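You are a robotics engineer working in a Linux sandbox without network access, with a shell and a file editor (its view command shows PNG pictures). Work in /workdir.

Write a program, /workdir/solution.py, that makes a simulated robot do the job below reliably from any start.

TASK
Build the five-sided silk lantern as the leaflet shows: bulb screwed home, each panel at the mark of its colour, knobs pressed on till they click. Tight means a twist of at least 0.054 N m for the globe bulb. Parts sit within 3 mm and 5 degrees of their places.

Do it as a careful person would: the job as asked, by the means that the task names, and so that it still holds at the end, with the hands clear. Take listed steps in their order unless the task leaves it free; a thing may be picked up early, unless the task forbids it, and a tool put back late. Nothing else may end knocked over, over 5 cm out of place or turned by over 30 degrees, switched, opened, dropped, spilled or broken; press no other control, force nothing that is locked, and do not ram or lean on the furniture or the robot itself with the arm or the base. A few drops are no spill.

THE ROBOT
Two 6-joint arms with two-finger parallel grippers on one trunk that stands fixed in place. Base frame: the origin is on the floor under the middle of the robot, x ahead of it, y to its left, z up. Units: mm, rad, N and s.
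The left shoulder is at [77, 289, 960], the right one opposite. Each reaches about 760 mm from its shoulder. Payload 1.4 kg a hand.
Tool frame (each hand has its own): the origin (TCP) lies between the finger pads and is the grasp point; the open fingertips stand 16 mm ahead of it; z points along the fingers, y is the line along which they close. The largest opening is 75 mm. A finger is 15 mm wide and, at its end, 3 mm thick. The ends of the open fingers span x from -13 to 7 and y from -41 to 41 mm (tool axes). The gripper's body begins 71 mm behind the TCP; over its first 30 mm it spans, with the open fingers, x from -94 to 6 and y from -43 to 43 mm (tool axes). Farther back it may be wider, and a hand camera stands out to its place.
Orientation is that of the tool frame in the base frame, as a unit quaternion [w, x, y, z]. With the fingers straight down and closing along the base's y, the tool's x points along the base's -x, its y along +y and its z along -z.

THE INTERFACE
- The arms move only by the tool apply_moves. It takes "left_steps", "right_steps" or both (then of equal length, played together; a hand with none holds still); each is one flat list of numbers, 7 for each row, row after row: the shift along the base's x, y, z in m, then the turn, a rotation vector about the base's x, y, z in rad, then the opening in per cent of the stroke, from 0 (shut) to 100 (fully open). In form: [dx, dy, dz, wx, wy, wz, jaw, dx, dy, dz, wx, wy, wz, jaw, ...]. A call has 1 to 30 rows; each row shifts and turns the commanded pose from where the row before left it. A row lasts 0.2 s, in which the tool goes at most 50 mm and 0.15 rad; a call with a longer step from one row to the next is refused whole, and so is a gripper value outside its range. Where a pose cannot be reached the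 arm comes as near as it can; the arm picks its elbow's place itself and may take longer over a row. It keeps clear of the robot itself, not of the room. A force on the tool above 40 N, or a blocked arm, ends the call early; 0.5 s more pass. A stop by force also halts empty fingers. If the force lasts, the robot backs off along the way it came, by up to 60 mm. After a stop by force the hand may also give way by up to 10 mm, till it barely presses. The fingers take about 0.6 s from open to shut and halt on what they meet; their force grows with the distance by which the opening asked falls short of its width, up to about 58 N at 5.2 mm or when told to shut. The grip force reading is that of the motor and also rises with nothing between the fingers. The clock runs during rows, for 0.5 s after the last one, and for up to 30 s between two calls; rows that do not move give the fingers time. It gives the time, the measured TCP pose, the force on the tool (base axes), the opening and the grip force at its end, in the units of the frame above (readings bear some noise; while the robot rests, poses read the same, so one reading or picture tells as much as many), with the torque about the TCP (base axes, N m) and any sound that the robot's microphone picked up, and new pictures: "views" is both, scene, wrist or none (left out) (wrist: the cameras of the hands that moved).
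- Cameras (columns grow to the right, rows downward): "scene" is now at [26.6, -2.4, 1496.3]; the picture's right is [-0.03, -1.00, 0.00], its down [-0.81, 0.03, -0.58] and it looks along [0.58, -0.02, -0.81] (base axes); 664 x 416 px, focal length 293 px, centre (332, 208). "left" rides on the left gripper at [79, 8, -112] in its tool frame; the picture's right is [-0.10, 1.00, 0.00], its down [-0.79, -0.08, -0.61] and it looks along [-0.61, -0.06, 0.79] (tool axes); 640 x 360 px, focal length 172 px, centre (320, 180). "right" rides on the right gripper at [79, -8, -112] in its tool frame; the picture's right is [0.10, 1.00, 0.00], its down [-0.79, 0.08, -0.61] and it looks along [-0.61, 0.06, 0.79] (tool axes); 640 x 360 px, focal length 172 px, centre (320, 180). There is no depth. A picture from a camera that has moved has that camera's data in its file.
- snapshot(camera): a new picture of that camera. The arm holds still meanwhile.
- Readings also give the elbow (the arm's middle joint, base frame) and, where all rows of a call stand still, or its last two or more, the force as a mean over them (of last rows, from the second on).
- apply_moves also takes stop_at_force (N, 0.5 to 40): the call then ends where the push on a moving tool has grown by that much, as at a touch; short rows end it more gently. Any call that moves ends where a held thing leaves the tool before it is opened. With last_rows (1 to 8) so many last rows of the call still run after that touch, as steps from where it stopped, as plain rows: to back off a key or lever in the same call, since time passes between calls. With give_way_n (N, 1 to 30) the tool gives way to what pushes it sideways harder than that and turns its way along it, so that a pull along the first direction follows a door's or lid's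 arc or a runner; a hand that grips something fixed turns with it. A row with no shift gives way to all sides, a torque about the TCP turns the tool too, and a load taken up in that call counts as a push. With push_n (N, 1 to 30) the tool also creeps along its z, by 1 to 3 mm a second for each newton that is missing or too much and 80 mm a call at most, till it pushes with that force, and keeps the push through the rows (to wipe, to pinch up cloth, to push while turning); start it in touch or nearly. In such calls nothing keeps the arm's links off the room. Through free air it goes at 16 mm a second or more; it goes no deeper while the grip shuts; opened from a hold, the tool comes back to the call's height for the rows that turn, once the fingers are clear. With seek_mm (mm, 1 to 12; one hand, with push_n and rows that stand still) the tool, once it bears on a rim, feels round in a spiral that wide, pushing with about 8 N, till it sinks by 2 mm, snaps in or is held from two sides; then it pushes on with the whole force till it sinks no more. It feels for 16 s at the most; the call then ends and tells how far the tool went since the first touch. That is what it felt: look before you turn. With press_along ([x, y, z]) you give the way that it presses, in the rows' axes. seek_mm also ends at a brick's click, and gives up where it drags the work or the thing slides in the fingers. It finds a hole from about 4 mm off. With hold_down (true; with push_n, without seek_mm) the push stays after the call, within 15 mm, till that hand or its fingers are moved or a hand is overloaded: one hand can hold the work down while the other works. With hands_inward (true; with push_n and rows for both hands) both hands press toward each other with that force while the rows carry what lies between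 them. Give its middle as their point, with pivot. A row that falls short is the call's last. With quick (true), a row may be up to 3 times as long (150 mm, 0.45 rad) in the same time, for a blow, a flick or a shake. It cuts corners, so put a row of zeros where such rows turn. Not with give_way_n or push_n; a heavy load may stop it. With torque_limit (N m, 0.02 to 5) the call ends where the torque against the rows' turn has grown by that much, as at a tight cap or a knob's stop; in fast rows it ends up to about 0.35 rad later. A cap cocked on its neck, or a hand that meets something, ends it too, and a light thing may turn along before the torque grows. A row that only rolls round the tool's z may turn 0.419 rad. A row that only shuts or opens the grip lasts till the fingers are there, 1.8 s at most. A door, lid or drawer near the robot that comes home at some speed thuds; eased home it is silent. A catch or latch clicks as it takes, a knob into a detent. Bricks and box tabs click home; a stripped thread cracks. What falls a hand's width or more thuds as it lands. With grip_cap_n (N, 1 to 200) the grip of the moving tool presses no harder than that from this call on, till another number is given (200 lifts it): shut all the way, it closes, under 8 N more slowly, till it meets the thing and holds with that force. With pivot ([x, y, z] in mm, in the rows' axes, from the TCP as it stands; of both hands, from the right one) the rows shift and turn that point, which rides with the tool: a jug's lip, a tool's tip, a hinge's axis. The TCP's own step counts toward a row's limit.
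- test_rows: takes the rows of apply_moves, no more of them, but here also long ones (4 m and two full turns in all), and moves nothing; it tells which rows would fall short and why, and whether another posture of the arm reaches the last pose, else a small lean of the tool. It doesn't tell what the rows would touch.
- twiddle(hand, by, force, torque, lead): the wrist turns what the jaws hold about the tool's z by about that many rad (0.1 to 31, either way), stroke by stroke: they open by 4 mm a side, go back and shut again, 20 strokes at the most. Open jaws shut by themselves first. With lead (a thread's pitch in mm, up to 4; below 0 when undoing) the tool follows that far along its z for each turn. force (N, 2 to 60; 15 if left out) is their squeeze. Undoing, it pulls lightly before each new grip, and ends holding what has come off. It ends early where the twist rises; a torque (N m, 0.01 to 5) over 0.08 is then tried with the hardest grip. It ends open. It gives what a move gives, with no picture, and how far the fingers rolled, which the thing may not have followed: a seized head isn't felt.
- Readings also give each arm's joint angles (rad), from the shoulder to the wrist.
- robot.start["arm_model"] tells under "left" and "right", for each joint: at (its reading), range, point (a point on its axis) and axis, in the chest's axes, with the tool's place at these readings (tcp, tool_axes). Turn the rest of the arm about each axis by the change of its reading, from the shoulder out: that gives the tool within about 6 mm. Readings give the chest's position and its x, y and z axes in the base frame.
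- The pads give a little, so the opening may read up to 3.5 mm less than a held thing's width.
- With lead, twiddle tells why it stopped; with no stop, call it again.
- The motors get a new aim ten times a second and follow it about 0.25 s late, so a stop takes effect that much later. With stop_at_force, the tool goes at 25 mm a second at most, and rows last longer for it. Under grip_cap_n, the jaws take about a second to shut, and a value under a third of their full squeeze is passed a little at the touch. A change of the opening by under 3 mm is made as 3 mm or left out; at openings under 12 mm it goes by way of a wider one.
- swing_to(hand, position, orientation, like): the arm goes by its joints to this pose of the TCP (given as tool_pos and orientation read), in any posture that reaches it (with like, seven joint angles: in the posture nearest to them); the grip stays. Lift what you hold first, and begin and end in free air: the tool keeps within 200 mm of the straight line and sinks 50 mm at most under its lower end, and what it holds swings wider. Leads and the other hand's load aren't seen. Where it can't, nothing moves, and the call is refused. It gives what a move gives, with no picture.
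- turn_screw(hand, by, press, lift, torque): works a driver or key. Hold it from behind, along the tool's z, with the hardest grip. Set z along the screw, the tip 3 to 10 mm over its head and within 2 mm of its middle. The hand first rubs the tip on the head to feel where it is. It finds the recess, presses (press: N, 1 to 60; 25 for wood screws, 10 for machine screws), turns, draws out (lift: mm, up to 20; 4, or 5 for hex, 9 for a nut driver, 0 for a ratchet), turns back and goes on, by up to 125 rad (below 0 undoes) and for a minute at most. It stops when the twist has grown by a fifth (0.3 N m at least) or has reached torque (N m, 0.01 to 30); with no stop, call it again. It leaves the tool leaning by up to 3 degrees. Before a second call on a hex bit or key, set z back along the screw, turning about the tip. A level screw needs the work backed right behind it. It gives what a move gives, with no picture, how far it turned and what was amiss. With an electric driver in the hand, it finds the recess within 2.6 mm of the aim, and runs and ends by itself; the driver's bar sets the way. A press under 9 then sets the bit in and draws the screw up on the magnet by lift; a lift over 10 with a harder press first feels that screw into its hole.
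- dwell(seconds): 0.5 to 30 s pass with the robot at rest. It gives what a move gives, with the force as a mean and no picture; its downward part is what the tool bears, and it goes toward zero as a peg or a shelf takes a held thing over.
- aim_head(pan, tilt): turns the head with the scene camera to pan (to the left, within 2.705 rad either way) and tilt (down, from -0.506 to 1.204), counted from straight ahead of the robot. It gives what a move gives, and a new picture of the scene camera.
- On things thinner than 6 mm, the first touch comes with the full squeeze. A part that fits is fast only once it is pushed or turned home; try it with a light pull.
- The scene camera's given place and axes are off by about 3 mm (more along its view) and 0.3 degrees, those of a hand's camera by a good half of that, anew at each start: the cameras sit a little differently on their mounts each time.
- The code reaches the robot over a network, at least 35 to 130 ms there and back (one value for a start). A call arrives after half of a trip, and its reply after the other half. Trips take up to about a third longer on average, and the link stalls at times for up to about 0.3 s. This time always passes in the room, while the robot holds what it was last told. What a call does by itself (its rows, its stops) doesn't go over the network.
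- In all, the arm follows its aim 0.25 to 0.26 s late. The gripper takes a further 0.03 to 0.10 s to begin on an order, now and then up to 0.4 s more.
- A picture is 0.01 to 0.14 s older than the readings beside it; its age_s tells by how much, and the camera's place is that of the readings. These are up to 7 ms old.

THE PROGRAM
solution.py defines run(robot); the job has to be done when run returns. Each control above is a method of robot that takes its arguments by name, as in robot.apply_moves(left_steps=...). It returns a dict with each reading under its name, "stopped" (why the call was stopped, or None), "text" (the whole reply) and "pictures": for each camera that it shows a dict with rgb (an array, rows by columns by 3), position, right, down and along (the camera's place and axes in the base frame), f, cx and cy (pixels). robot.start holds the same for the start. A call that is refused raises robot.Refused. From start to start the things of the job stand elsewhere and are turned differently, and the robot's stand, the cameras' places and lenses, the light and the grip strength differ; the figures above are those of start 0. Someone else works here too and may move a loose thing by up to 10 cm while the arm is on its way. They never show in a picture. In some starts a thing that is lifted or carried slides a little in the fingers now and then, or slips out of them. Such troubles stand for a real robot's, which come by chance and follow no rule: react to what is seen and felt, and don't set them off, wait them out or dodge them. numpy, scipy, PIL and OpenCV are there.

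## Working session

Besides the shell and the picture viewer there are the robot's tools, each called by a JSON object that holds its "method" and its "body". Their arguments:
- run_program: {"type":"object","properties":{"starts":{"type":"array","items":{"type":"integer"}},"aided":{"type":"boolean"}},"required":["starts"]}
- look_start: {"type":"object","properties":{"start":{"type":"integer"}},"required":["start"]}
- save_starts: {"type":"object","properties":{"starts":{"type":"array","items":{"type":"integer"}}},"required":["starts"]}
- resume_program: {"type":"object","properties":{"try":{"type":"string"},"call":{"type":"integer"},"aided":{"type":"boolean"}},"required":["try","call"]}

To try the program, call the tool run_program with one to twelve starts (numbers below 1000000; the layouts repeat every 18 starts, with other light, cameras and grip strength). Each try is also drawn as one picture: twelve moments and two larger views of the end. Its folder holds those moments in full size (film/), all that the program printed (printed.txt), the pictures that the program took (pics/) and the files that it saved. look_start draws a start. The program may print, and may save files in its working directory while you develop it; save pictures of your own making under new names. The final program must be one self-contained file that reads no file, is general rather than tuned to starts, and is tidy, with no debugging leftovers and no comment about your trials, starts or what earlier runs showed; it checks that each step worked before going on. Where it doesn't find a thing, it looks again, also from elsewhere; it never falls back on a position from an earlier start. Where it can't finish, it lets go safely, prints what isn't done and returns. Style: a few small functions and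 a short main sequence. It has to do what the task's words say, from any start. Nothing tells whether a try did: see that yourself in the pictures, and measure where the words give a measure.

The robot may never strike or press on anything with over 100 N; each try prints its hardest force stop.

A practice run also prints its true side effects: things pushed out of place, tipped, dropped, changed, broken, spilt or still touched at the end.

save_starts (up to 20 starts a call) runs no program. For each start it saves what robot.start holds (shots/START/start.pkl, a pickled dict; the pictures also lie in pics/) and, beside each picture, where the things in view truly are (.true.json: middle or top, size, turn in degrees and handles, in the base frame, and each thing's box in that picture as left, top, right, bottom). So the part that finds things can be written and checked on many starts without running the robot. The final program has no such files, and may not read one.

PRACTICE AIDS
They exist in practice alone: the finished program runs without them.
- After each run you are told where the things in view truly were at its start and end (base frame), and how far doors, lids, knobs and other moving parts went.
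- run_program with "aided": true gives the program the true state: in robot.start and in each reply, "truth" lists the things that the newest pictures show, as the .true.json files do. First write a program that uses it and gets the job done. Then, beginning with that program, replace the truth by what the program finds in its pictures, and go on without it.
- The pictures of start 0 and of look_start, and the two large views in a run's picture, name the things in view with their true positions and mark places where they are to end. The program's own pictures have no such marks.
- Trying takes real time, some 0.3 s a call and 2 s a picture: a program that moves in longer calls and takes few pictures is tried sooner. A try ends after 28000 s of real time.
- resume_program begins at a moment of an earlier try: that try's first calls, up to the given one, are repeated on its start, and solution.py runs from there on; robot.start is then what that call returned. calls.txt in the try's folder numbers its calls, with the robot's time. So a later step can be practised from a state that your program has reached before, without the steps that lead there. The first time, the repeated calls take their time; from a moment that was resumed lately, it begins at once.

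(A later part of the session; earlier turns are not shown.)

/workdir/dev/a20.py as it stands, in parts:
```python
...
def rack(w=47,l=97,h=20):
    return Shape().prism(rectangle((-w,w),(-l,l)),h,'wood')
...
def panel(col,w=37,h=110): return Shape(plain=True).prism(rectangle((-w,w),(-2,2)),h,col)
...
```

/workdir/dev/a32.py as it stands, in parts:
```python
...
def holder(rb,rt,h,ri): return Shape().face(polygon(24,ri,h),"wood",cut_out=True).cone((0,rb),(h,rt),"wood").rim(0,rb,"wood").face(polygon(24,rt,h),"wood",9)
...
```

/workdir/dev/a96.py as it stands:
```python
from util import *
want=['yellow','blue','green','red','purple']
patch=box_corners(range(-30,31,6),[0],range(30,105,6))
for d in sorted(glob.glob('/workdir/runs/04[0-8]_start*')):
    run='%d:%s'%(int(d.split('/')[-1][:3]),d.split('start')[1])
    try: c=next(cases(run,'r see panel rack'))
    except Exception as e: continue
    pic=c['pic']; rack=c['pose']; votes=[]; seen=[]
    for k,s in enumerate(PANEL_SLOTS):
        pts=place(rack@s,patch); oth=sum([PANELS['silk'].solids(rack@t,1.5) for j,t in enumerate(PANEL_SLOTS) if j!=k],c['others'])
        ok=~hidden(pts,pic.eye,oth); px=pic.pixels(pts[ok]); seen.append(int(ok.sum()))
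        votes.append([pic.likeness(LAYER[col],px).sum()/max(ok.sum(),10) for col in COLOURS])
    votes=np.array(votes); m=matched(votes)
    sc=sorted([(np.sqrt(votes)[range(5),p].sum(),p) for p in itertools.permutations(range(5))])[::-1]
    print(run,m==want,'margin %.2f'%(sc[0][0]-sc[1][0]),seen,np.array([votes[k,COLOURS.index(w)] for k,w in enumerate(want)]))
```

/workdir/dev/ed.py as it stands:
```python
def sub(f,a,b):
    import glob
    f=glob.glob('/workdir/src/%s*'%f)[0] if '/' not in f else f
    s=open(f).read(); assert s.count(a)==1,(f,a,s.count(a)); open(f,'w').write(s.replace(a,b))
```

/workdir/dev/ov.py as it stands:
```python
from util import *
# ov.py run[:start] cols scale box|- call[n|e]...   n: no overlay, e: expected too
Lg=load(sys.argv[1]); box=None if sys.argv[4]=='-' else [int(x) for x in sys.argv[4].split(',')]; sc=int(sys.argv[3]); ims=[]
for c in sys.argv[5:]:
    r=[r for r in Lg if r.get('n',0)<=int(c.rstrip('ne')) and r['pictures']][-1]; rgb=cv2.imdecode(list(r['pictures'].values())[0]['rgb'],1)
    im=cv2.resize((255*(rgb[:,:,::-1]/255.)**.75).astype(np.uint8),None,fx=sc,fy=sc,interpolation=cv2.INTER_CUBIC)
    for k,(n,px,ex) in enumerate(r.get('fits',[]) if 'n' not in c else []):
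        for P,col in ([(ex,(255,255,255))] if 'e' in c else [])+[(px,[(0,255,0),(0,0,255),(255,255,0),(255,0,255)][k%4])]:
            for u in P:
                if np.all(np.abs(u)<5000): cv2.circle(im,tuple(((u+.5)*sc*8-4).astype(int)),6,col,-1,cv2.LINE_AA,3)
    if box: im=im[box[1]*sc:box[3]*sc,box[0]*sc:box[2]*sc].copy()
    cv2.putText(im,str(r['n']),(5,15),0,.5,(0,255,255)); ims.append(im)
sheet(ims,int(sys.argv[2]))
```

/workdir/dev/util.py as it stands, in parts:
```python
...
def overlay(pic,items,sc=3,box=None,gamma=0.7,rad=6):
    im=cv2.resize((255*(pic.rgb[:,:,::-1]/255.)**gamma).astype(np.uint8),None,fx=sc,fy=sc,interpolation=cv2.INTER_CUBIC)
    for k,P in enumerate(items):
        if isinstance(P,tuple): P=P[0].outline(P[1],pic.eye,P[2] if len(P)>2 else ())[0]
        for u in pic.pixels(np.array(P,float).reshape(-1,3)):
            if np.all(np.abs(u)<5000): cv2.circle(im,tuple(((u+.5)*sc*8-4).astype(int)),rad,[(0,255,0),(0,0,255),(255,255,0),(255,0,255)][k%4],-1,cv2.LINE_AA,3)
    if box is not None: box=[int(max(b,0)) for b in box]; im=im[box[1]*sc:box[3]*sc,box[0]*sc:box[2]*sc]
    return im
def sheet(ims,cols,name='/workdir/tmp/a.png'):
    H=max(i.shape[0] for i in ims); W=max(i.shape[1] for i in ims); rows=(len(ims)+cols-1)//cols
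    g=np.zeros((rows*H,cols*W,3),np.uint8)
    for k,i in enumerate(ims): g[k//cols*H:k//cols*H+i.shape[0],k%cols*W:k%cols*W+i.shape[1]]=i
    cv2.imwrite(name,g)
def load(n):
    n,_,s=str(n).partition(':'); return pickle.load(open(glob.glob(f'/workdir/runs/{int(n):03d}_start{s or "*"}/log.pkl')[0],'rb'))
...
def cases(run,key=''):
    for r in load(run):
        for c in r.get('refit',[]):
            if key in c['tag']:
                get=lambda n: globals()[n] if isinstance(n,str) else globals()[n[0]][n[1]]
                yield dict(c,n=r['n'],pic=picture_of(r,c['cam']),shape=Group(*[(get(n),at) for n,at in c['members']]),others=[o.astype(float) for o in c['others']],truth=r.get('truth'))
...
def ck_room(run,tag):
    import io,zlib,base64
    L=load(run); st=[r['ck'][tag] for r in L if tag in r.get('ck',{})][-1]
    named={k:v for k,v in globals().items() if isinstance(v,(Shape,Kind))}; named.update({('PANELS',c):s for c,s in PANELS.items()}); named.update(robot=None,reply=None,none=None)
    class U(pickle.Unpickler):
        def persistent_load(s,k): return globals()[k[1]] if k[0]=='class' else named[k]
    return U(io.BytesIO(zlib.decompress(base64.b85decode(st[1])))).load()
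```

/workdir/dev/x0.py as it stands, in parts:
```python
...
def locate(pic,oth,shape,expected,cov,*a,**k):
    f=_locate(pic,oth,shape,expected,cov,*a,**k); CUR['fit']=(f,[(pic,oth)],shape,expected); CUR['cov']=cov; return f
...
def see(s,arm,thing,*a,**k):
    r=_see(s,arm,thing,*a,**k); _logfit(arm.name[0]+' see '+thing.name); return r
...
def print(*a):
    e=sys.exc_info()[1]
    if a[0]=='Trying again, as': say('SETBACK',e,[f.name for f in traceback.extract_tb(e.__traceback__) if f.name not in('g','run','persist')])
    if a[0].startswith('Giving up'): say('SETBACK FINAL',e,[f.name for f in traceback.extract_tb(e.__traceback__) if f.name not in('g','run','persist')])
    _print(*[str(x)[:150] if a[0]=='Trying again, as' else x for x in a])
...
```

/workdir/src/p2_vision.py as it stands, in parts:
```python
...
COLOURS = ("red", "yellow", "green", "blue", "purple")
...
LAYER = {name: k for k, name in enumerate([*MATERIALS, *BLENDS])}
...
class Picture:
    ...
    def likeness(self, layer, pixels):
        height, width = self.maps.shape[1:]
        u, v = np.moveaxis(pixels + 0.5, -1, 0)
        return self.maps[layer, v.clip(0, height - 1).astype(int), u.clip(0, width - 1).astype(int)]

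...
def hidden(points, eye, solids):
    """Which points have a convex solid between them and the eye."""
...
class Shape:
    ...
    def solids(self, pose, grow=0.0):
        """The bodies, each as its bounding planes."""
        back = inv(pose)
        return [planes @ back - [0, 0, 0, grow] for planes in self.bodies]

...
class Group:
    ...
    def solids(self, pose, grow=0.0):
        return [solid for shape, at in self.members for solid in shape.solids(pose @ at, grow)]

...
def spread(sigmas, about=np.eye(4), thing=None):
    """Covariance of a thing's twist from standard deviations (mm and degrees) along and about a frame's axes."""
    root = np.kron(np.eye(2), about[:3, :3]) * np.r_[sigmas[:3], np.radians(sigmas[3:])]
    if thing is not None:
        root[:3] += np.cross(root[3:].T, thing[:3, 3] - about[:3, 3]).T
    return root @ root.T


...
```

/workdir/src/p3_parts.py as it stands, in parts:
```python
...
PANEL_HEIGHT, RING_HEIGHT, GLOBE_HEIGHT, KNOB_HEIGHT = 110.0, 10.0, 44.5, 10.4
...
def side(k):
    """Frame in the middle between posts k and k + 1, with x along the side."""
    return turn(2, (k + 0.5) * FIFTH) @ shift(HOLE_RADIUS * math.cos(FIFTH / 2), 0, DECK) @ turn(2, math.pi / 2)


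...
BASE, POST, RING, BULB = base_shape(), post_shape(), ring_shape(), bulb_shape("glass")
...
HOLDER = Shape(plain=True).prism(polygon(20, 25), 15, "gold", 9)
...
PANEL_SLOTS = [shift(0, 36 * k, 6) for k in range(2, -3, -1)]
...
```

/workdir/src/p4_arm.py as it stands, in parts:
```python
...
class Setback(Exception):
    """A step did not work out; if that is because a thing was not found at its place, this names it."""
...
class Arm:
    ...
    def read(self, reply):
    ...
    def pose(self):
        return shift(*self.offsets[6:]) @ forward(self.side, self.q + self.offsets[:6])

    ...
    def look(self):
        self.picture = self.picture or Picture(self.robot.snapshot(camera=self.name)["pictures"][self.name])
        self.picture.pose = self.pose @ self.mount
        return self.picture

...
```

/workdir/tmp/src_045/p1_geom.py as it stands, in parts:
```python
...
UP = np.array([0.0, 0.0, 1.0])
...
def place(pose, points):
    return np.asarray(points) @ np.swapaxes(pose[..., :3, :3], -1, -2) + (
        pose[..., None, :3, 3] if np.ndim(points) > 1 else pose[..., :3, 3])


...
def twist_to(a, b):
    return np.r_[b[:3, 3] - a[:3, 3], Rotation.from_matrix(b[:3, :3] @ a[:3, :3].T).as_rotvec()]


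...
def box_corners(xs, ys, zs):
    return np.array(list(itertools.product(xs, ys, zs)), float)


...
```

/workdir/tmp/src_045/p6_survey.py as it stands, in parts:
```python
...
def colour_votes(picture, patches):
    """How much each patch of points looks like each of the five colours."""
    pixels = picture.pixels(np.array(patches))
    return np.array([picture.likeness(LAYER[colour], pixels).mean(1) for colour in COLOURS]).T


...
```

```bash
cd /workdir/dev; python - <<'E'
s=open('a96.py').read()
s=s.replace("c['others'])","[o for o in c['others'] if len(o)!=6 or not (np.array([place(rack@t,55*UP) for t in PANEL_SLOTS])@o[:,:3].T+o[:,3]<14).all(1).any()])")
open('a96.py','w').write(s)
E
python a96.py
```

```text
40:0 True margin 0.67 [143, 143, 143, 115, 75] [0.25 0.53 0.36 0.33 0.21]
40:10 True margin 0.84 [44, 88, 143, 143, 143] [0.36 0.45 0.23 0.43 0.26]
40:2 True margin 1.03 [48, 106, 143, 143, 143] [0.44 0.51 0.34 0.55 0.21]
40:6 True margin 0.76 [39, 87, 143, 143, 143] [0.33 0.46 0.2  0.48 0.12]
40:7 True margin 0.75 [51, 106, 143, 143, 143] [0.29 0.37 0.19 0.43 0.1 ]
40:9 True margin 0.47 [143, 143, 143, 112, 53] [0.49 0.25 0.14 0.35 0.02]
42:11 True margin 0.63 [34, 87, 143, 143, 143] [0.37 0.38 0.13 0.39 0.07]
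42:12 True margin 0.85 [143, 143, 143, 107, 53] [0.46 0.43 0.33 0.4  0.12]
42:5 True margin 0.95 [45, 104, 143, 143, 143] [0.34 0.42 0.28 0.45 0.18]
42:8 True margin 0.52 [60, 125, 143, 143, 143] [0.29 0.44 0.23 0.57 0.  ]
45:0 True margin 0.85 [47, 88, 143, 143, 143] [0.53 0.47 0.2  0.48 0.21]
45:1 True margin 0.82 [62, 107, 143, 143, 143] [0.32 0.44 0.22 0.45 0.2 ]
45:13 True margin 0.88 [39, 77, 123, 143, 143] [0.48 0.62 0.21 0.54 0.29]
45:14 True margin 0.79 [56, 88, 143, 143, 143] [0.33 0.49 0.2  0.43 0.19]
45:15 True margin 0.88 [47, 93, 143, 143, 143] [0.43 0.47 0.2  0.41 0.21]
45:16 True margin 0.75 [63, 103, 143, 143, 143] [0.34 0.36 0.19 0.4  0.11]
45:17 True margin 0.72 [143, 143, 143, 143, 105] [0.53 0.17 0.35 0.36 0.18]
45:4 True margin 0.77 [43, 88, 143, 143, 143] [0.51 0.49 0.17 0.45 0.12]
48:1 True margin 0.84 [62, 107, 143, 143, 143] [0.31 0.4  0.22 0.46 0.2 ]
48:13 True margin 0.94 [6, 27, 43, 73, 143] [0.27 0.73 0.34 0.57 0.29]
48:17 True margin 0.72 [143, 143, 143, 143, 105] [0.51 0.28 0.36 0.36 0.17]
48:20 True margin 0.74 [63, 107, 143, 143, 143] [0.28 0.43 0.22 0.49 0.11]
48:26 True margin 0.63 [66, 113, 143, 143, 143] [0.3  0.41 0.2  0.48 0.03]
48:29 True margin 0.77 [57, 93, 143, 143, 143] [0.32 0.36 0.22 0.33 0.17]
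48:30 True margin 0.80 [143, 143, 143, 116, 62] [0.45 0.48 0.41 0.3  0.26]
48:4 True margin 0.76 [43, 88, 143, 143, 143] [0.46 0.41 0.17 0.43 0.12]
```

```bash
cd /workdir/dev; cat a93.py; python a93.py 2>&1 | tail -30; cat a90.py
```

```text
from util import *
for f in sorted(glob.glob('/workdir/runs/0[34]*_start*/log.pkl')):
    if int(f.split('/')[3][:3])<37: continue
    L=pickle.load(open(f,'rb')); last={}; tcp=[]; T=open(f.replace('log.pkl','say.txt')).read().split('\n')
    for r in L:
        if 'left_tool_pos' in r: tcp.append((r['n'],r['left_tool_pos'],r['right_tool_pos'],r.get('time'),r['left_opening'],r['right_opening']))
        seen={}
        for t in r.get('truth') or []: seen.setdefault(t['name'],[]).append(np.array(t['centre']))
        for name,cs in seen.items():
            if name in last and len(cs)==len(last[name][1]):
                for a,b in zip(last[name][1],cs):
                    if np.linalg.norm(a-b)>10 and abs(a[2]-b[2])<2:
                        d=min([np.linalg.norm(np.array(p)-c) for n,l,rr,*_ in tcp if n>=last[name][0]-1 for p in(l,rr) for c in(a,b)]+[999])
                        if d>62 and not('post' in name or 'panel' in name) or d>110:
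                            tk=[x for x in T if ' TAKE ' in x and int(x.split()[0])<r['n']]
                            print(f.split('/')[3],last[name][0],r['n'],'t%.0f'%tcp[-1][3],name,a,b-a,'d%.0f'%d,len(tk),tk[-1][:22] if tk else '')
            last[name]=(r['n'],cs)
038_start2 573 574 t963 five-sided crown ring [462.  75. 745.] [ 1. 52.  0.] d81 12 571 TAKE ring right co
045_start16 1780 1781 t2470 brass ball knob [390. 190. 750.] [23. 59.  0.] d68 17 1780 TAKE knob left co
045_start16 1782 1783 t2473 brass ball knob [413. 252. 750.] [ 9. 23.  0.] d72 17 1780 TAKE knob left co
045_start17 553 554 t906 five-sided crown ring [439. -16. 937.] [8. 6. 1.] d68 13 538 TAKE ring left cos
045_start4 463 464 t792 grooved post [403.  65. 832.] [ 2. 12.  0.] d152 9 432 TAKE blue panel ri
048_start4 116 117 t244 lantern base [420.  -6. 770.] [52.  7.  0.] d86 2 102 TAKE bulb left cos
048_start4 117 118 t244 lantern base [472.   1. 770.] [21.  3.  0.] d107 2 102 TAKE bulb left cos
import glob,re
n=0
for f in sorted(glob.glob('/workdir/runs/0[3-9]*_start*/say.txt')):
    T=open(f).read().split('\n'); takes=[l for l in T if ' TAKE ' in l]; n+=len(takes)
    for k,l in enumerate(T):
        if 'left the tool' in l and 'SETBACK' not in l or 'SETBACK the' in l and 'slipped out' in l:
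            prev=[x for x in T[:k] if ' TAKE ' in x]; sb=[x for x in T[k:k+3] if 'SETBACK' in x]
            print(f.split('/')[3],len(prev),'of',len(takes),prev[-1][:40] if prev else '','|',l[:12],'|',sb[0][-70:] if sb else '')
print(n)
```

```bash
cd /workdir/dev; cp -r ../src ../tmp/src_048; cat > t.py <<'E'
from ed import sub
sub('p1','from scipy.optimize import linear_sum_assignment\n','')
sub('p6','''def colour_votes(picture, patches):
    """How much each patch of points looks like each of the five colours."""
    pixels = picture.pixels(np.array(patches))
    return np.array([picture.likeness(LAYER[colour], pixels).mean(1) for colour in COLOURS]).T


def matched(votes):
    return [COLOURS[k] for k in linear_sum_assignment(np.sqrt(votes), maximize=True)[1]]
''','''def colour_votes(room, arm, thing, patch):
    """How much the open part of a patch of points on a thing looks like each of the five colours."""
    picture, points = arm.look(), place(thing.pose, patch)
    pixels = picture.pixels(points[~hidden(points, picture.eye, room.solids(thing, grow=1.5))])
    return np.array([picture.likeness(LAYER[colour], pixels).sum() for colour in COLOURS]) / max(len(pixels), 10)


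def matched(votes):
    """A different colour for each of five patches."""
    merits = {order: np.sqrt(votes)[range(5), order].sum() for order in itertools.permutations(range(5))}
    second, best = sorted(merits, key=merits.get)[-2:]
    if merits[best] < merits[second] + 0.25:
        raise Setback("the colours are not clear")
    return [COLOURS[k] for k in best]
''')
sub('p9','''        votes += colour_votes(arm.look(), [place(room.base.pose @ side(k), patch) for k in range(5)])
''','''        votes += np.array([colour_votes(room, arm, room.base, place(side(k), patch)) for k in range(5)])
''')
sub('p9','''    """Tell the panels apart by their upper edges."""
''','''    """Look into the rack at a slant, to tell the panels apart."""
''')
sub('p9','''    for panel in room.panels:
        room.see(arm, panel)
    patch = box_corners(range(-32, 33, 4), [0], (100, 104, 108))
    votes = colour_votes(arm.look(), [place(panel.pose, patch) for panel in room.panels])
''','''    patch = box_corners(range(-30, 31, 6), [0], range(30, 105, 6))
    votes = [colour_votes(room, arm, panel, patch) for panel in room.panels]
''')
E
python t.py; grep -n "bulb\|SETBACK\|witness" ../runs/048_start13/say.txt | cut -c1-190 | head -120
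```

```text
5:5   spot bulb [291.8 336.4 745.5] 0.73
46:52   spot bulb [287.9 338.9 745.5] 0.72
47:52     l see bulb 48/0.87 [-3.9 2.2 -1.8 0.0 0.2 1.4] 
49:52 TAKE bulb left cost 0.8 lean 39 40 [290.9 338.2 745.5]
50:54     l see bulb 50/0.86 [0.6 -0.3 0.9 -0.0 -0.2 -1.7] 
51:57     l see bulb 48/0.86 [0.1 -0.1 0.4 -0.2 -0.2 -0.5] 
53:65     l held bulb 29/0.54 [7.9 -2.7 -1.0 1.5 3.8 -0.8] 
54:67   witness at [32.1 -204.8 121.8] lean 29
56:68     l held bulb 16/0.34 [0.4 1.0 0.4 -0.1 -0.3 -0.1] BAD
57:68     l held bulb 33/0.59 [-21.8 3.0 14.0 -2.1 -24.2 2.1] 
59:69     r held bulb 309/0.83 [2.0 1.0 5.8 0.2 0.0 0.1] 
60:69 SETBACK the bulb has turned in the fingers ['set_bulb', 'build_in', 'bring', 'put', 'take_aim']
61:69 HOLDING bulb left cost 0.2 lean 42 25 [343.4 -156.1 827.2]
63:69     l held bulb 33/0.59 [-0.1 -0.0 0.0 0.0 -0.1 0.0] 
64:72   witness at [132.1 -158.6 120.7] lean 29
66:73     l held bulb 27/0.48 [0.2 0.1 0.1 -0.1 -0.1 0.1] 
68:74     r held bulb 28/0.39 [-3.5 -28.8 -84.9 29.4 41.1 65.1] BAD
69:74 SETBACK the bulb has turned in the fingers ['set_bulb', 'build_in', 'bring', 'put', 'take_aim']
70:74 HOLDING bulb left cost 0.4 lean 25 38 [310.3 -133.3 827.8]
72:74     l held bulb 29/0.54 [-19.0 1.0 5.7 0.5 -10.6 0.6] 
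73:74 SETBACK the bulb has turned in the fingers ['set_bulb', 'build_in', 'bring', 'put', 'take_aim']
74:74 HOLDING bulb left cost 0.5 lean 25 29 [329.9 -135.6 826.9]
76:74     l held bulb 31/0.57 [-1.6 -0.2 1.0 0.3 -1.5 0.0] 
77:77   witness at [42.5 -201.6 126.3] lean 20
79:78     l held bulb 35/0.64 [1.0 -1.1 -0.3 1.2 2.8 -1.2] 
81:79     r held bulb 25/0.36 [-14.1 -29.5 -83.5 57.7 48.7 99.6] BAD
82:79 SETBACK the bulb has turned in the fingers ['set_bulb', 'build_in', 'bring', 'put', 'take_aim']
83:79 HOLDING bulb left cost 0.8 lean 28 42 [317.6 -124.8 828.1]
85:79     l held bulb 40/0.74 [-11.1 -0.2 2.1 0.1 -5.6 0.2] 
86:82   witness at [90.5 -188.0 125.6] lean 29
88:83     l held bulb 33/0.61 [-0.8 -0.5 -0.6 0.3 0.7 -0.5] 
90:84     r held bulb 26/0.39 [-40.7 -27.2 -67.4 76.3 44.9 120.4] BAD
93:88     l held bulb 36/0.67 [1.8 0.4 -0.2 -0.2 1.1 -0.0] 
95:89     r held bulb 28/0.42 [-28.4 -19.6 -59.6 83.0 45.0 118.7] 
104:104     l held bulb 28/0.52 [-1.4 0.3 0.2 -0.2 -0.8 0.1] 
106:105     r held bulb 28/0.59 [-25.7 -14.3 -42.2 93.3 46.1 110.6] 
109:108     l see bulb 20/0.36 [0.5 -0.6 1.2 0.5 0.8 -0.0] BAD
110:108 SETBACK the bulb is not home ['set_bulb', 'build_in']
111:108 TAKE bulb right cost 0.6 lean 0 0 [328.5 -137.8 791.4]
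113:111     r see bulb 14/0.34 [0.0 -1.1 -0.4 1.3 0.0 0.0] BAD
114:111 SETBACK the bulb is not where it was ['set_bulb', 'build_in', 'bring', 'take', 'close_in', 'approach', 'sight']
115:115   spot bulb [516.6 -198.8 745.5] 0.25
116:116   spot bulb [519.4 -198.7 745.5] 0.30
117:118   spot bulb [455.4 -287.7 745.5] 0.20
118:120   spot bulb [559.3 81.0 745.5] 0.18
119:122   spot bulb [540.1 90.9 745.5] 0.14
120:125   spot bulb [452.7 -132.9 745.5] 0.45
121:127   spot bulb [260.2 94.4 745.6] 0.22
122:127     r see bulb 0/0.00 [0.0 0.0 0.0 0.0 0.0 0.0] BAD
123:127 SETBACK the bulb is not where it was ['set_bulb', 'build_in', 'bring', 'size_up', 'sight']
124:129   spot bulb [562.4 -115.8 745.5] 0.87
125:131   spot bulb [562.1 -116.9 745.6] 0.42
126:131     r see bulb 48/0.83 [-0.0 -0.3 -2.5 -0.2 0.5 2.1] 
128:131 TAKE bulb right cost 2.0 lean 39 40 [563.6 -115.4 745.5]
129:133     r see bulb 37/0.94 [1.1 2.5 2.7 0.4 -0.3 -0.6] 
130:135     r see bulb 38/0.94 [-0.1 -0.0 0.7 0.0 0.0 0.1] 
132:143     r held bulb 25/0.66 [0.9 0.2 0.2 -0.1 0.3 0.0] 
133:145   witness at [91.2 -181.1 123.9] lean 20
135:146     r held bulb 29/0.73 [0.1 0.2 0.1 -0.1 -0.0 0.0] 
137:147     l held bulb 34/0.62 [67.8 15.6 -62.4 41.3 31.9 -79.4] 
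138:147 SETBACK FINAL the bulb has turned in the fingers []
139:149     r held bulb 32/0.82 [-0.7 -0.6 -0.0 0.2 -0.3 -0.1] 
140:151     r held bulb 20/0.55 [-0.6 -0.4 -0.5 0.1 0.1 -0.0] 
```

```bash
cd /workdir/dev; cat a60.py; cat a94.py; python a94.py 2>&1 | tail -50
```

```text
from util import *
# a60.py run:start key : held-part estimate vs truth, relative to the base
L=load(sys.argv[1]); key=sys.argv[2]
for r in L:
    R=r.get('refit',[]); b=[c for c in R if 'see base' in c['tag']]; h=[c for c in R if 'held' in c['tag'] and key in c['tag']]
    if not(b and h): continue
    T=r.get('truth') or []; tb=[t for t in T if 'base' in t['name']]; tp=[t for t in T if key in t['name']]
    if not(tb and tp): print(r['n'],'no truth',[t['name'] for t in T]); continue
    B=truth_base(tb[0]); est=inv(b[0]['pose'])@h[0]['pose']
    tp=min(tp,key=lambda t:np.linalg.norm(np.array(t['centre'])-h[0]['pose'][:3,3]))
    c=place(inv(B),np.array(tp['centre'])); cz=float(sys.argv[3])
    e=place(est,cz*UP)-c; cam=inv(b[0]['pose'])@h[0]['cam']
    print(r['n'],'err base',e,'in cam',cam[:3,:3].T@e,'tilt est %.1f true %s'%(math.degrees(math.acos(min(est[2,2],1))),tp.get('tilt')),tp['centre'],tp.get('size'))
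import glob,re
for f in sorted(glob.glob('/workdir/runs/04[0-9]_start*/say.txt')):
    T=open(f).read(); m=re.search(r'TAKE bulb.*?(screw|STOOD|$)',T,re.S)
    if not m: continue
    S=m.group(0); print(f.split('/')[3],[x for x in re.findall(r'(?:TAKE|HOLDING) bulb (\w)\w+ cost (\S+) lean (\d+) (\d+)',S)],'dips',S.count(' dip '),'stirs',S.count('STIR'),re.findall(r'SETBACK (.{0,28})',S)[:3],re.findall(r'gripped \S+ (\[.*?\])',S)[:1])
040_start0 [('l', '0.8', '33', '50')] dips 86 stirs 3 ["the post does not go in ['se", 'the knob is not where it was', 'the left arm was stopped: st'] ['[0.5 0.0 6.9 -0.0 -0.1 -0.0]']
040_start10 [('l', '0.7', '31', '40')] dips 48 stirs 0 ["no way for the right arm ['s", 'the left arm was stopped: st', 'the ring is not where it was'] ['[-1.9 0.0 -1.5 -0.0 -0.2 0.0]']
040_start2 [('l', '0.9', '51', '20')] dips 40 stirs 0 ['the knob is not where it was'] ['[0.9 -0.0 2.5 -0.0 -0.4 0.0]']
040_start6 [('l', '0.6', '21', '50')] dips 64 stirs 1 ['the knob is not where it was', 'the knob is nowhere to be se'] ['[0.0 -0.0 -1.7 0.0 0.2 -0.0]']
040_start7 [('l', '0.6', '42', '30')] dips 58 stirs 0 ['the knob is not where it was', 'the knob is not where it was', 'the knob is not where it was'] ['[1.0 0.0 1.9 -0.0 -0.1 -0.0]']
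040_start9 [('l', '0.8', '33', '50'), ('r', '0.2', '0', '0')] dips 45 stirs 0 ["the bulb is not home ['set_b"] ['[0.3 0.0 6.0 0.0 -0.5 -0.0]']
042_start1 [('l', '0.6', '30', '40'), ('l', '0.8', '33', '40'), ('l', '1.2', '33', '40'), ('l', '1.3', '46', '30'), ('l', '1.6', '31', '40'), ('l', '1.7', '33', '40'), ('l', '1.8', '17', '60')] dips 0 stirs 0 ['the fingers missed the bulb ', 'the fingers missed the bulb ', 'the left arm was stopped: ou'] []
042_start11 [('l', '0.6', '31', '40')] dips 2 stirs 0 [] ['[1.1 -0.0 -2.1 -0.0 0.1 0.0]']
042_start12 [('l', '0.8', '33', '50')] dips 2 stirs 0 [] ['[0.2 0.0 0.5 0.0 -0.1 0.0]']
042_start4 [('l', '1.6', '30', '80')] dips 2 stirs 3 ['the bulb has turned in the f', 'no grasp takes the bulb to i', 'no grasp takes the bulb to i'] ['[-1.1 0.0 2.4 -0.0 -0.3 0.0]']
042_start5 [('l', '0.4', '19', '19'), ('l', '0.9', '0', '70'), ('l', '1.2', '1', '70')] dips 2 stirs 0 ['the bulb is not where it was'] ['[0.6 0.0 7.4 -0.0 0.1 0.0]']
042_start8 [('l', '1.1', '0', '70')] dips 14 stirs 0 [] ['[-0.5 0.0 -1.1 0.0 0.0 0.0]']
045_start0 [('l', '0.8', '33', '50')] dips 2 stirs 0 [] ['[-0.6 -0.0 6.6 0.0 -0.2 -0.0]']
045_start1 [('l', '0.7', '24', '50')] dips 2 stirs 0 [] ['[-2.0 -0.0 3.3 -0.0 -0.4 0.0]']
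045_start13 [('l', '0.8', '39', '40')] dips 2 stirs 0 ['the bulb has turned in the f', 'the bulb has turned in the f'] ['[-1.8 -0.0 8.0 0.0 -0.5 0.0]']
045_start14 [('l', '0.7', '24', '50')] dips 2 stirs 0 [] ['[-0.1 0.0 -0.8 0.0 -0.0 0.0]']
045_start15 [('l', '0.7', '10', '60')] dips 2 stirs 0 [] ['[-0.2 0.0 -0.8 0.0 0.1 0.0]']
045_start16 [('l', '0.6', '30', '40')] dips 2 stirs 0 [] ['[0.3 0.0 0.6 0.0 0.1 0.0]']
045_start17 [('l', '1.3', '17', '80')] dips 2 stirs 0 [] ['[1.0 0.0 0.1 0.0 0.3 0.0]']
045_start4 [('l', '1.3', '17', '80')] dips 2 stirs 0 [] ['[0.5 -0.0 -0.3 0.0 0.1 -0.0]']
048_start1 [('l', '0.7', '24', '50')] dips 2 stirs 0 [] ['[-1.6 -0.0 2.7 0.0 -0.2 -0.0]']
048_start13 [('l', '0.8', '39', '40'), ('l', '0.2', '42', '25'), ('l', '0.4', '25', '38'), ('l', '0.5', '25', '29'), ('l', '0.8', '28', '42'), ('r', '0.6', '0', '0'), ('r', '2.0', '39', '40')] dips 2 stirs 0 ['the bulb has turned in the f', 'the bulb has turned in the f', 'the bulb has turned in the f'] ['[-1.5 0.0 7.2 -0.0 -0.5 0.0]']
048_start17 [('l', '1.3', '17', '80')] dips 2 stirs 0 [] ['[0.1 0.0 1.3 0.0 -0.2 0.0]']
048_start20 [('l', '0.7', '42', '30')] dips 2 stirs 0 [] ['[0.1 -0.0 3.7 -0.0 -0.3 0.0]']
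048_start26 [('r', '1.8', '44', '80'), ('l', '1.3', '41', '30'), ('r', '3.0', '33', '50'), ('l', '4.6', '33', '50')] dips 31 stirs 0 ['the right arm was stopped: o', 'the bulb is not where it was', 'the bulb is not where it was'] ['[0.9 0.0 2.7 0.0 0.1 -0.0]']
048_start29 [('l', '0.6', '30', '40')] dips 2 stirs 0 [] ['[-0.7 0.0 1.6 -0.0 0.1 0.0]']
048_start30 [('l', '0.9', '33', '50')] dips 2 stirs 0 [] ['[-0.2 0.0 -0.4 0.0 -0.0 -0.0]']
048_start4 [('l', '1.5', '30', '80'), ('l', '1.2', '1', '79')] dips 2 stirs 0 ['the base is not where it was'] ['[-1.1 0.0 3.3 0.0 -0.6 -0.0]']
```

```bash
cd /workdir/dev; python ov.py 48:13 3 1 - 52 57 65 68 69 74 78 79 89
```

```text
(no output)
```

View /workdir/tmp/a.png

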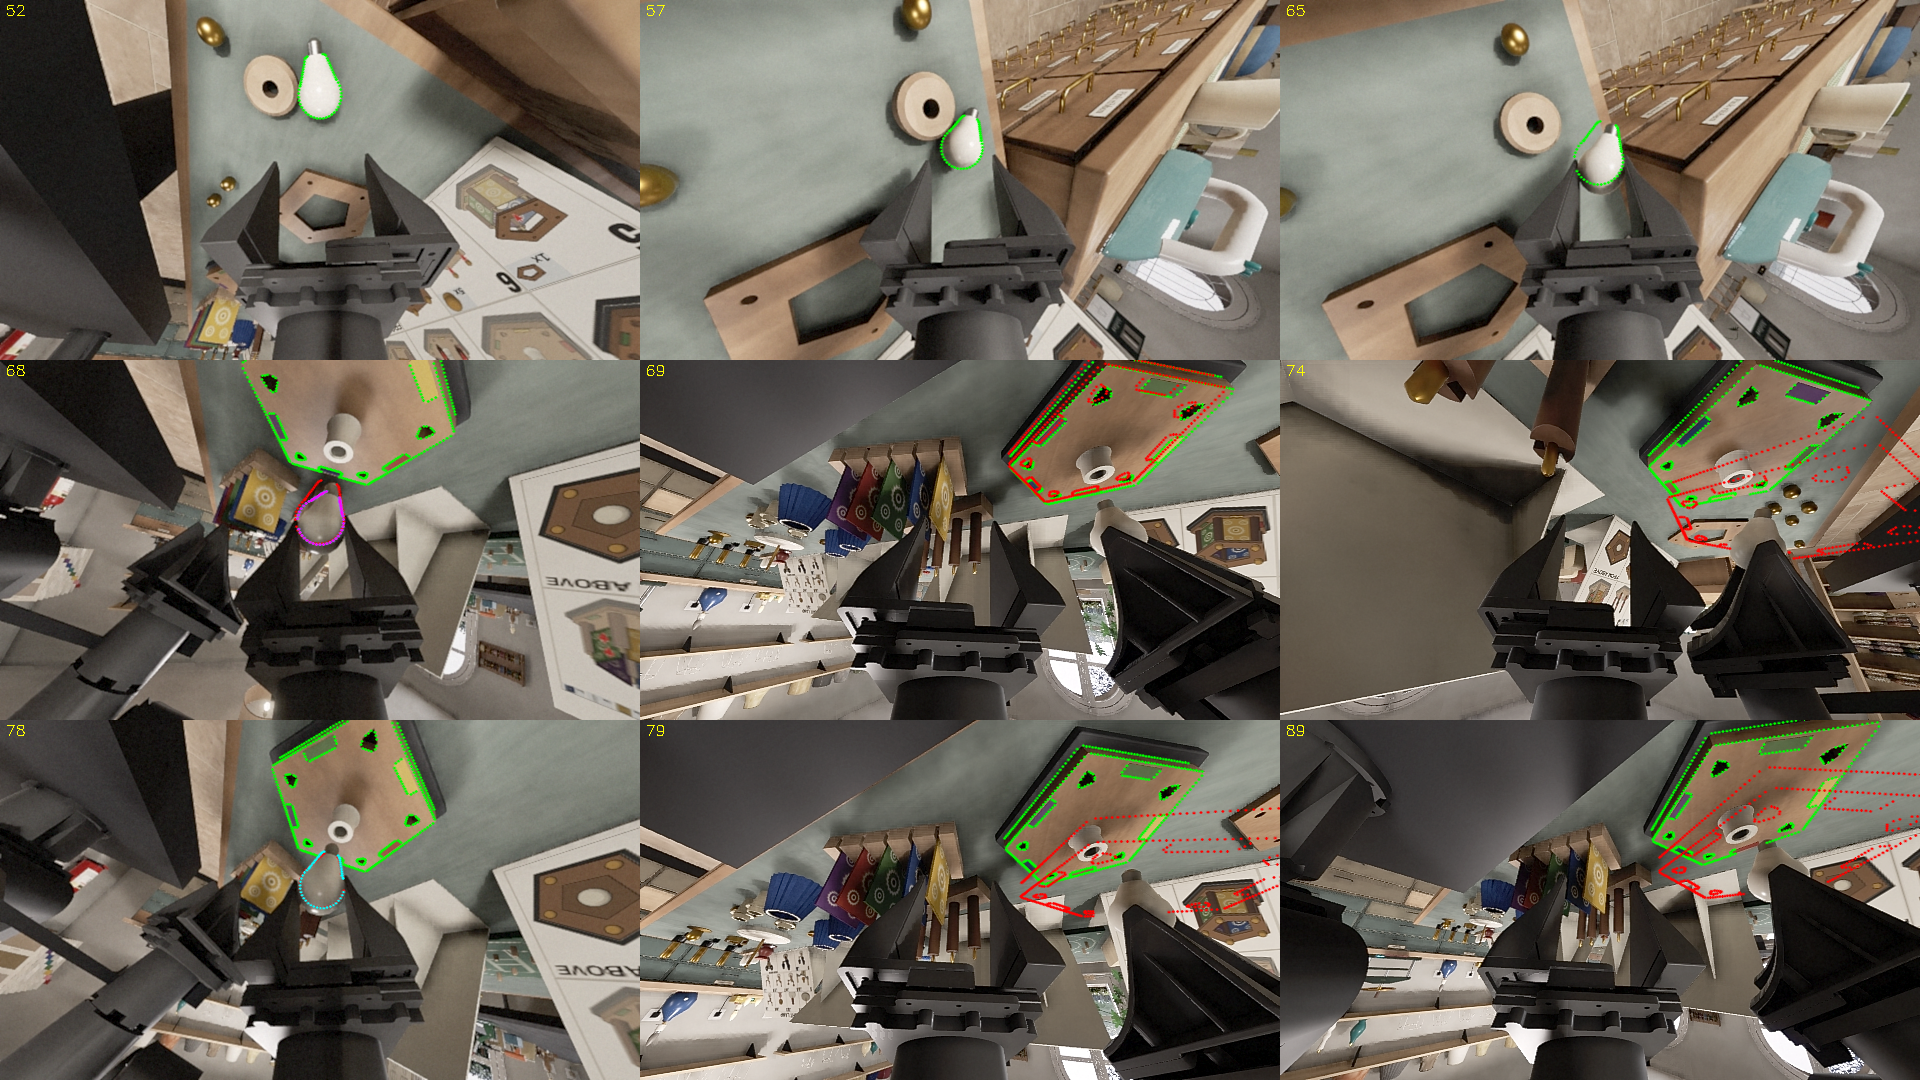

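```bash
cd /workdir/dev; cat > a97.py <<'E'
from util import *
for s in range(18):
    T=load('21:%d'%s)[0].get('truth') or []
    for r in load('21:%d'%s): T=T+(r.get('truth') or [])
    b=[t for t in T if 'bulb' in t['name'] and 'holder' not in t['name']][:1]; h=[t for t in T if 'holder' in t['name'] or 'stand' in t['name']][:1]
    if s==0: print({t['name'] for t in T}); print(b,h)
    if b and h:
        print(s,b[0]['centre'],b[0]['yaw'],h[0]['centre'],h[0]['size'],'d %.1f'%np.linalg.norm((np.array(b[0]['centre'])-h[0]['centre'])[:2]))
E
python a97.py; grep -n "bulb\|SETBACK\|witness\|aimed\|see base" ../runs/048_start26/say.txt | cut -c1-170 | sed -n 1,60p
```

```text
{'brass ball knob', 'five-sided crown ring', 'globe bulb', 'grooved post', 'green silk panel', 'red silk panel', 'lantern base', 'yellow silk panel', 'purple silk panel', 'blue silk panel'}
[{'name': 'globe bulb', 'centre': [564.0, 357.0, 756.0], 'size': [41.0, 41.0, 65.0], 'yaw': 150.0, 'tilt': 70, 'foot_top_z': [721.0, 790.0]}] []
5:5   spot bulb [318.7 287.6 745.5] 0.71
14:7     l see base 312/0.83 [4.5 9.2 0.1 1.0 -0.2 -0.6] 
16:10     r see base 317/0.93 [-0.7 5.8 -1.1 0.8 0.8 1.7] 
36:49     r see base 294/0.95 [3.8 1.2 2.6 0.3 -0.4 -0.7] 
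37:51     r see base 284/0.97 [-1.3 1.0 -0.2 -0.1 0.1 0.1] 
38:58     r see base 265/0.93 [-2.1 0.0 0.9 -0.2 0.5 1.6] 
39:60     r see base 275/0.92 [-0.8 -0.9 -0.2 -0.3 0.6 -0.7] 
40:62     r see base 258/0.88 [-0.3 0.1 -0.1 -0.2 0.6 -5.7] 
41:64     r see base 252/0.92 [0.1 0.2 -0.1 -0.3 0.5 -1.8] 
42:68     r see base 281/0.90 [2.0 2.3 -0.4 0.3 -0.3 -0.1] 
43:68     r see base 279/0.90 [0.0 -0.0 -0.4 -0.1 0.2 -0.0] 
44:70     r see base 274/0.91 [-0.6 -1.4 -0.5 -0.1 0.1 -0.1] 
45:73     r see base 267/0.92 [0.5 -0.0 0.1 -0.0 -0.1 0.1] 
46:77     r see base 238/0.85 [-0.5 0.2 0.9 0.1 -0.1 -4.9] 
47:79     r see base 235/0.83 [-0.9 -0.8 0.8 -0.0 -0.0 -1.6] 
48:81     r see base 238/0.84 [-0.3 -0.3 0.6 -0.1 0.1 -0.7] 
49:85     r see base 279/0.91 [2.1 -0.2 -0.6 0.4 -0.2 -0.4] 
50:85     r see base 280/0.91 [0.0 -0.1 0.0 0.1 -0.1 0.0] 
54:89   spot bulb [316.7 299.5 745.6] 0.55
55:89     l see bulb 46/0.82 [0.2 -3.1 -3.5 0.0 0.6 -4.2] 
57:89 TAKE bulb right cost 1.8 lean 44 80 [318.6 297.9 745.6]
58:92     r see bulb 29/0.52 [1.5 4.4 11.5 1.1 -0.6 0.6] 
59:94     r see bulb 34/0.68 [-1.2 -3.1 0.2 -0.1 0.5 -2.3] 
61:102     r held bulb 21/0.44 [-0.7 -0.4 0.0 0.1 -0.1 -0.3] 
62:104   witness at [19.1 212.1 119.0] lean 20
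63:105     r see base 91/0.56 [-11.6 -2.3 -3.4 0.2 2.8 0.2] 
64:105     r held bulb 14/0.31 [2.3 0.5 -1.3 -0.1 1.8 -1.2] BAD
65:105     r held bulb 18/0.34 [1.5 -1.8 0.7 0.2 -2.9 -4.2] BAD
66:106     l see base 304/0.88 [1.8 0.5 -1.0 0.2 -0.1 -0.9] 
67:106     l held bulb 304/0.88 [-0.1 -1.7 1.3 0.7 -0.6 0.2] 
69:109     r see base 93/0.41 [-2.0 -0.7 -1.1 0.0 0.1 0.3] 
70:109     r held bulb 12/0.27 [2.0 1.0 -0.4 -0.2 1.0 -0.3] BAD
71:109     r held bulb 10/0.24 [-14.8 4.0 2.8 -1.4 -7.6 5.2] BAD
72:110     l see base 278/0.83 [1.9 0.6 0.7 -0.1 -0.1 0.3] 
73:110     l held bulb 278/0.83 [-1.6 -0.9 1.0 -0.2 0.2 -0.2] 
74:110    aimed [0.8 -0.9 12.5 -0.2 0.1 -0.7] F [0.2 0.1 1.6] o 40.3
80:121     r see base 82/0.37 [-0.5 -0.3 0.6 0.0 -0.0 0.1] 
81:121     r held bulb 15/0.32 [3.8 0.2 -1.1 -0.0 2.3 -0.9] BAD
82:121     r held bulb 14/0.30 [2.7 -0.7 -1.3 0.4 3.6 -2.8] BAD
83:122     l see base 282/0.84 [0.1 -0.1 0.1 -0.0 -0.0 0.1] 
84:122     l held bulb 282/0.84 [-0.1 -0.1 -0.1 -0.0 0.0 -0.0] 
85:122    aimed [0.6 -1.6 15.9 -0.5 -0.2 -0.2] F [-0.7 -0.8 -2.8] o 40.3
92:130     r see base 80/0.48 [1.3 -0.3 1.1 0.0 -0.2 0.0] 
93:130     r held bulb 16/0.35 [4.5 0.4 -1.1 -0.0 3.0 -1.1] BAD
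94:130     r held bulb 18/0.41 [4.0 -0.1 -1.3 0.2 3.8 -2.3] 
95:131     l see base 298/0.86 [-0.3 -0.3 0.0 0.0 -0.0 -0.0] 
96:131     l held bulb 298/0.86 [0.1 0.1 -0.3 0.0 -0.0 -0.0] 
97:131    aimed [-2.0 1.6 32.7 -2.0 3.4 1.9] F [-0.1 0.2 -1.6] o 40.3
100:135     r see base 116/0.53 [-1.1 0.9 -3.3 -0.1 -0.2 -0.1] 
101:135     r held bulb 18/0.38 [0.2 -0.5 -0.5 0.1 0.5 -0.5] BAD
102:136     l see base 281/0.85 [-0.1 -0.1 0.0 -0.0 -0.0 0.0] 
103:136     l held bulb 281/0.85 [0.0 0.0 -0.1 -0.0 0.0 -0.0] 
104:136    aimed [-2.7 0.3 13.2 0.9 1.3 -0.3] F [-0.4 0.2 1.0] o 40.3
110:147     r see base 114/0.53 [2.4 0.4 0.2 -0.2 -0.8 0.1] 
111:147     r held bulb 22/0.47 [0.0 -0.7 -1.0 0.2 0.7 -0.7] 
112:148     l see base 281/0.85 [-0.3 -0.3 0.0 -0.0 -0.0 -0.0] 
113:148     l held bulb 281/0.85 [0.1 0.1 -0.4 0.0 -0.0 -0.0] 
114:148    aimed [-1.7 2.3 14.2 0.6 0.9 0.3] F [0.9 -1.1 -1.2] o 40.3
120:163     r see base 99/0.56 [1.2 0.3 0.1 -0.1 -0.2 -0.1] 
121:163     r held bulb 20/0.44 [0.1 0.1 -0.3 -0.0 0.1 0.1] 
```

```bash
cd /workdir/dev; python ov.py 48:26 2 1 - 89 102 105 106n 110n 135
```

```text
(no output)
```

View /workdir/tmp/a.png

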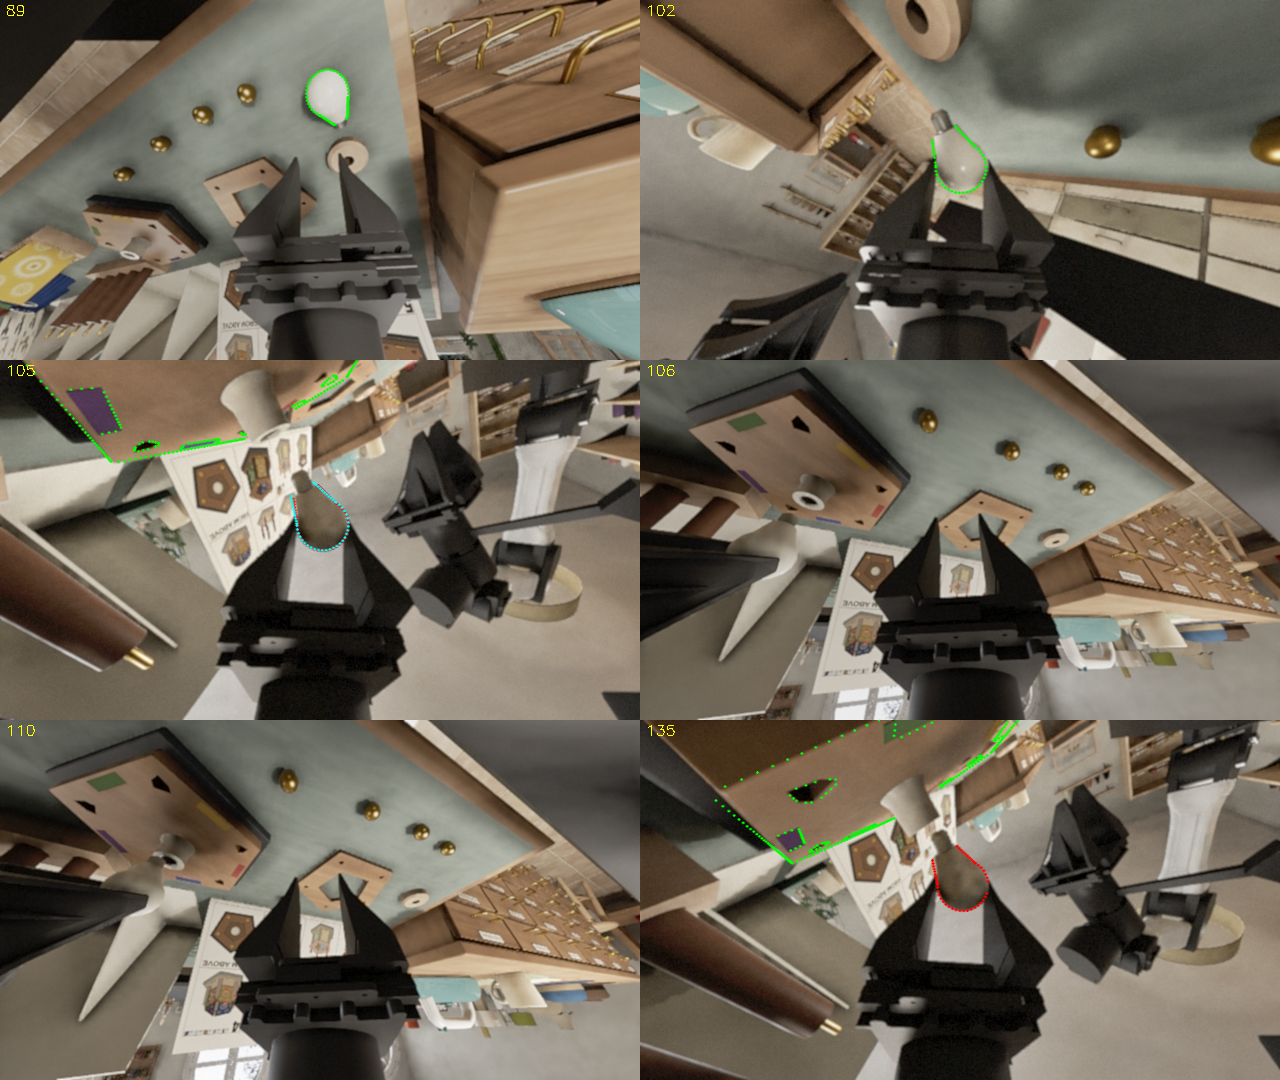

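```bash
cd /workdir/dev; cat > a98.py <<'E'
from util import *
ims=[]
for run in sys.argv[1:]:
    room=ck_room(run,'s3'); H=room.holder.pose
    cs=list(cases(run,'see bulb'))[:3]
    for c in cs[::2]:
        pic=c['pic']
        f=locate(pic,BULB.solids(c['pose'])+[o for o in c['others'] if len(o)<20],HOLDER,H,spread((5,5,.3,.05,.05,1)))
        g=place(c['pose'],GLOBE_HEIGHT*UP)
        print(run,c['n'],f.count,'%.2f'%f.share,twist_to(H,f.pose)[:3],'globe-holder %.1f (believed %.1f)'%(np.linalg.norm((g-f.pose[:3,3])[:2]),np.linalg.norm((g-H[:3,3])[:2])))
        u=pic.pixels(f.pose[:3,3]).clip(60,[580,300]); ims.append(overlay(pic,[(HOLDER,f.pose),(BULB,c['pose'])],3,[u[0]-60,u[1]-60,u[0]+60,u[1]+60]))
sheet(ims,4)
E
python a98.py 48:13 45:0 48:20 48:1 45:13 48:4
```

```text
48:13 52 22 0.61 [-3.64  4.45  0.  ] globe-holder 48.6 (believed 46.6)
48:13 57 16 0.67 [-1.97  4.28  0.02] globe-holder 48.0 (believed 47.4)
45:0 59 17 0.61 [-2.1   4.66  0.06] globe-holder 61.3 (believed 60.2)
45:0 63 17 0.65 [-2.52  3.67  0.03] globe-holder 61.2 (believed 59.3)
48:20 73 20 0.65 [ 1.79  5.4  -0.  ] globe-holder 45.5 (believed 45.7)
48:20 78 14 0.58 [1.26 7.26 0.07] globe-holder 46.2 (believed 45.0)
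48:1 67 17 0.71 [-6.85  2.58  0.  ] globe-holder 49.5 (believed 45.2)
48:1 72 18 0.64 [-4.47 -1.87 -0.04] globe-holder 50.7 (believed 46.0)
45:13 36 15 0.58 [-3.12  3.58  0.02] globe-holder 48.4 (believed 46.6)
45:13 41 18 0.60 [-1.4   4.36 -0.02] globe-holder 48.3 (believed 48.3)
48:4 102 16 0.53 [-2.41 -5.64  0.01] globe-holder 50.3 (believed 54.1)
48:4 106 11 0.79 [ 3.34 -5.08 -0.  ] globe-holder 51.6 (believed 49.5)
```

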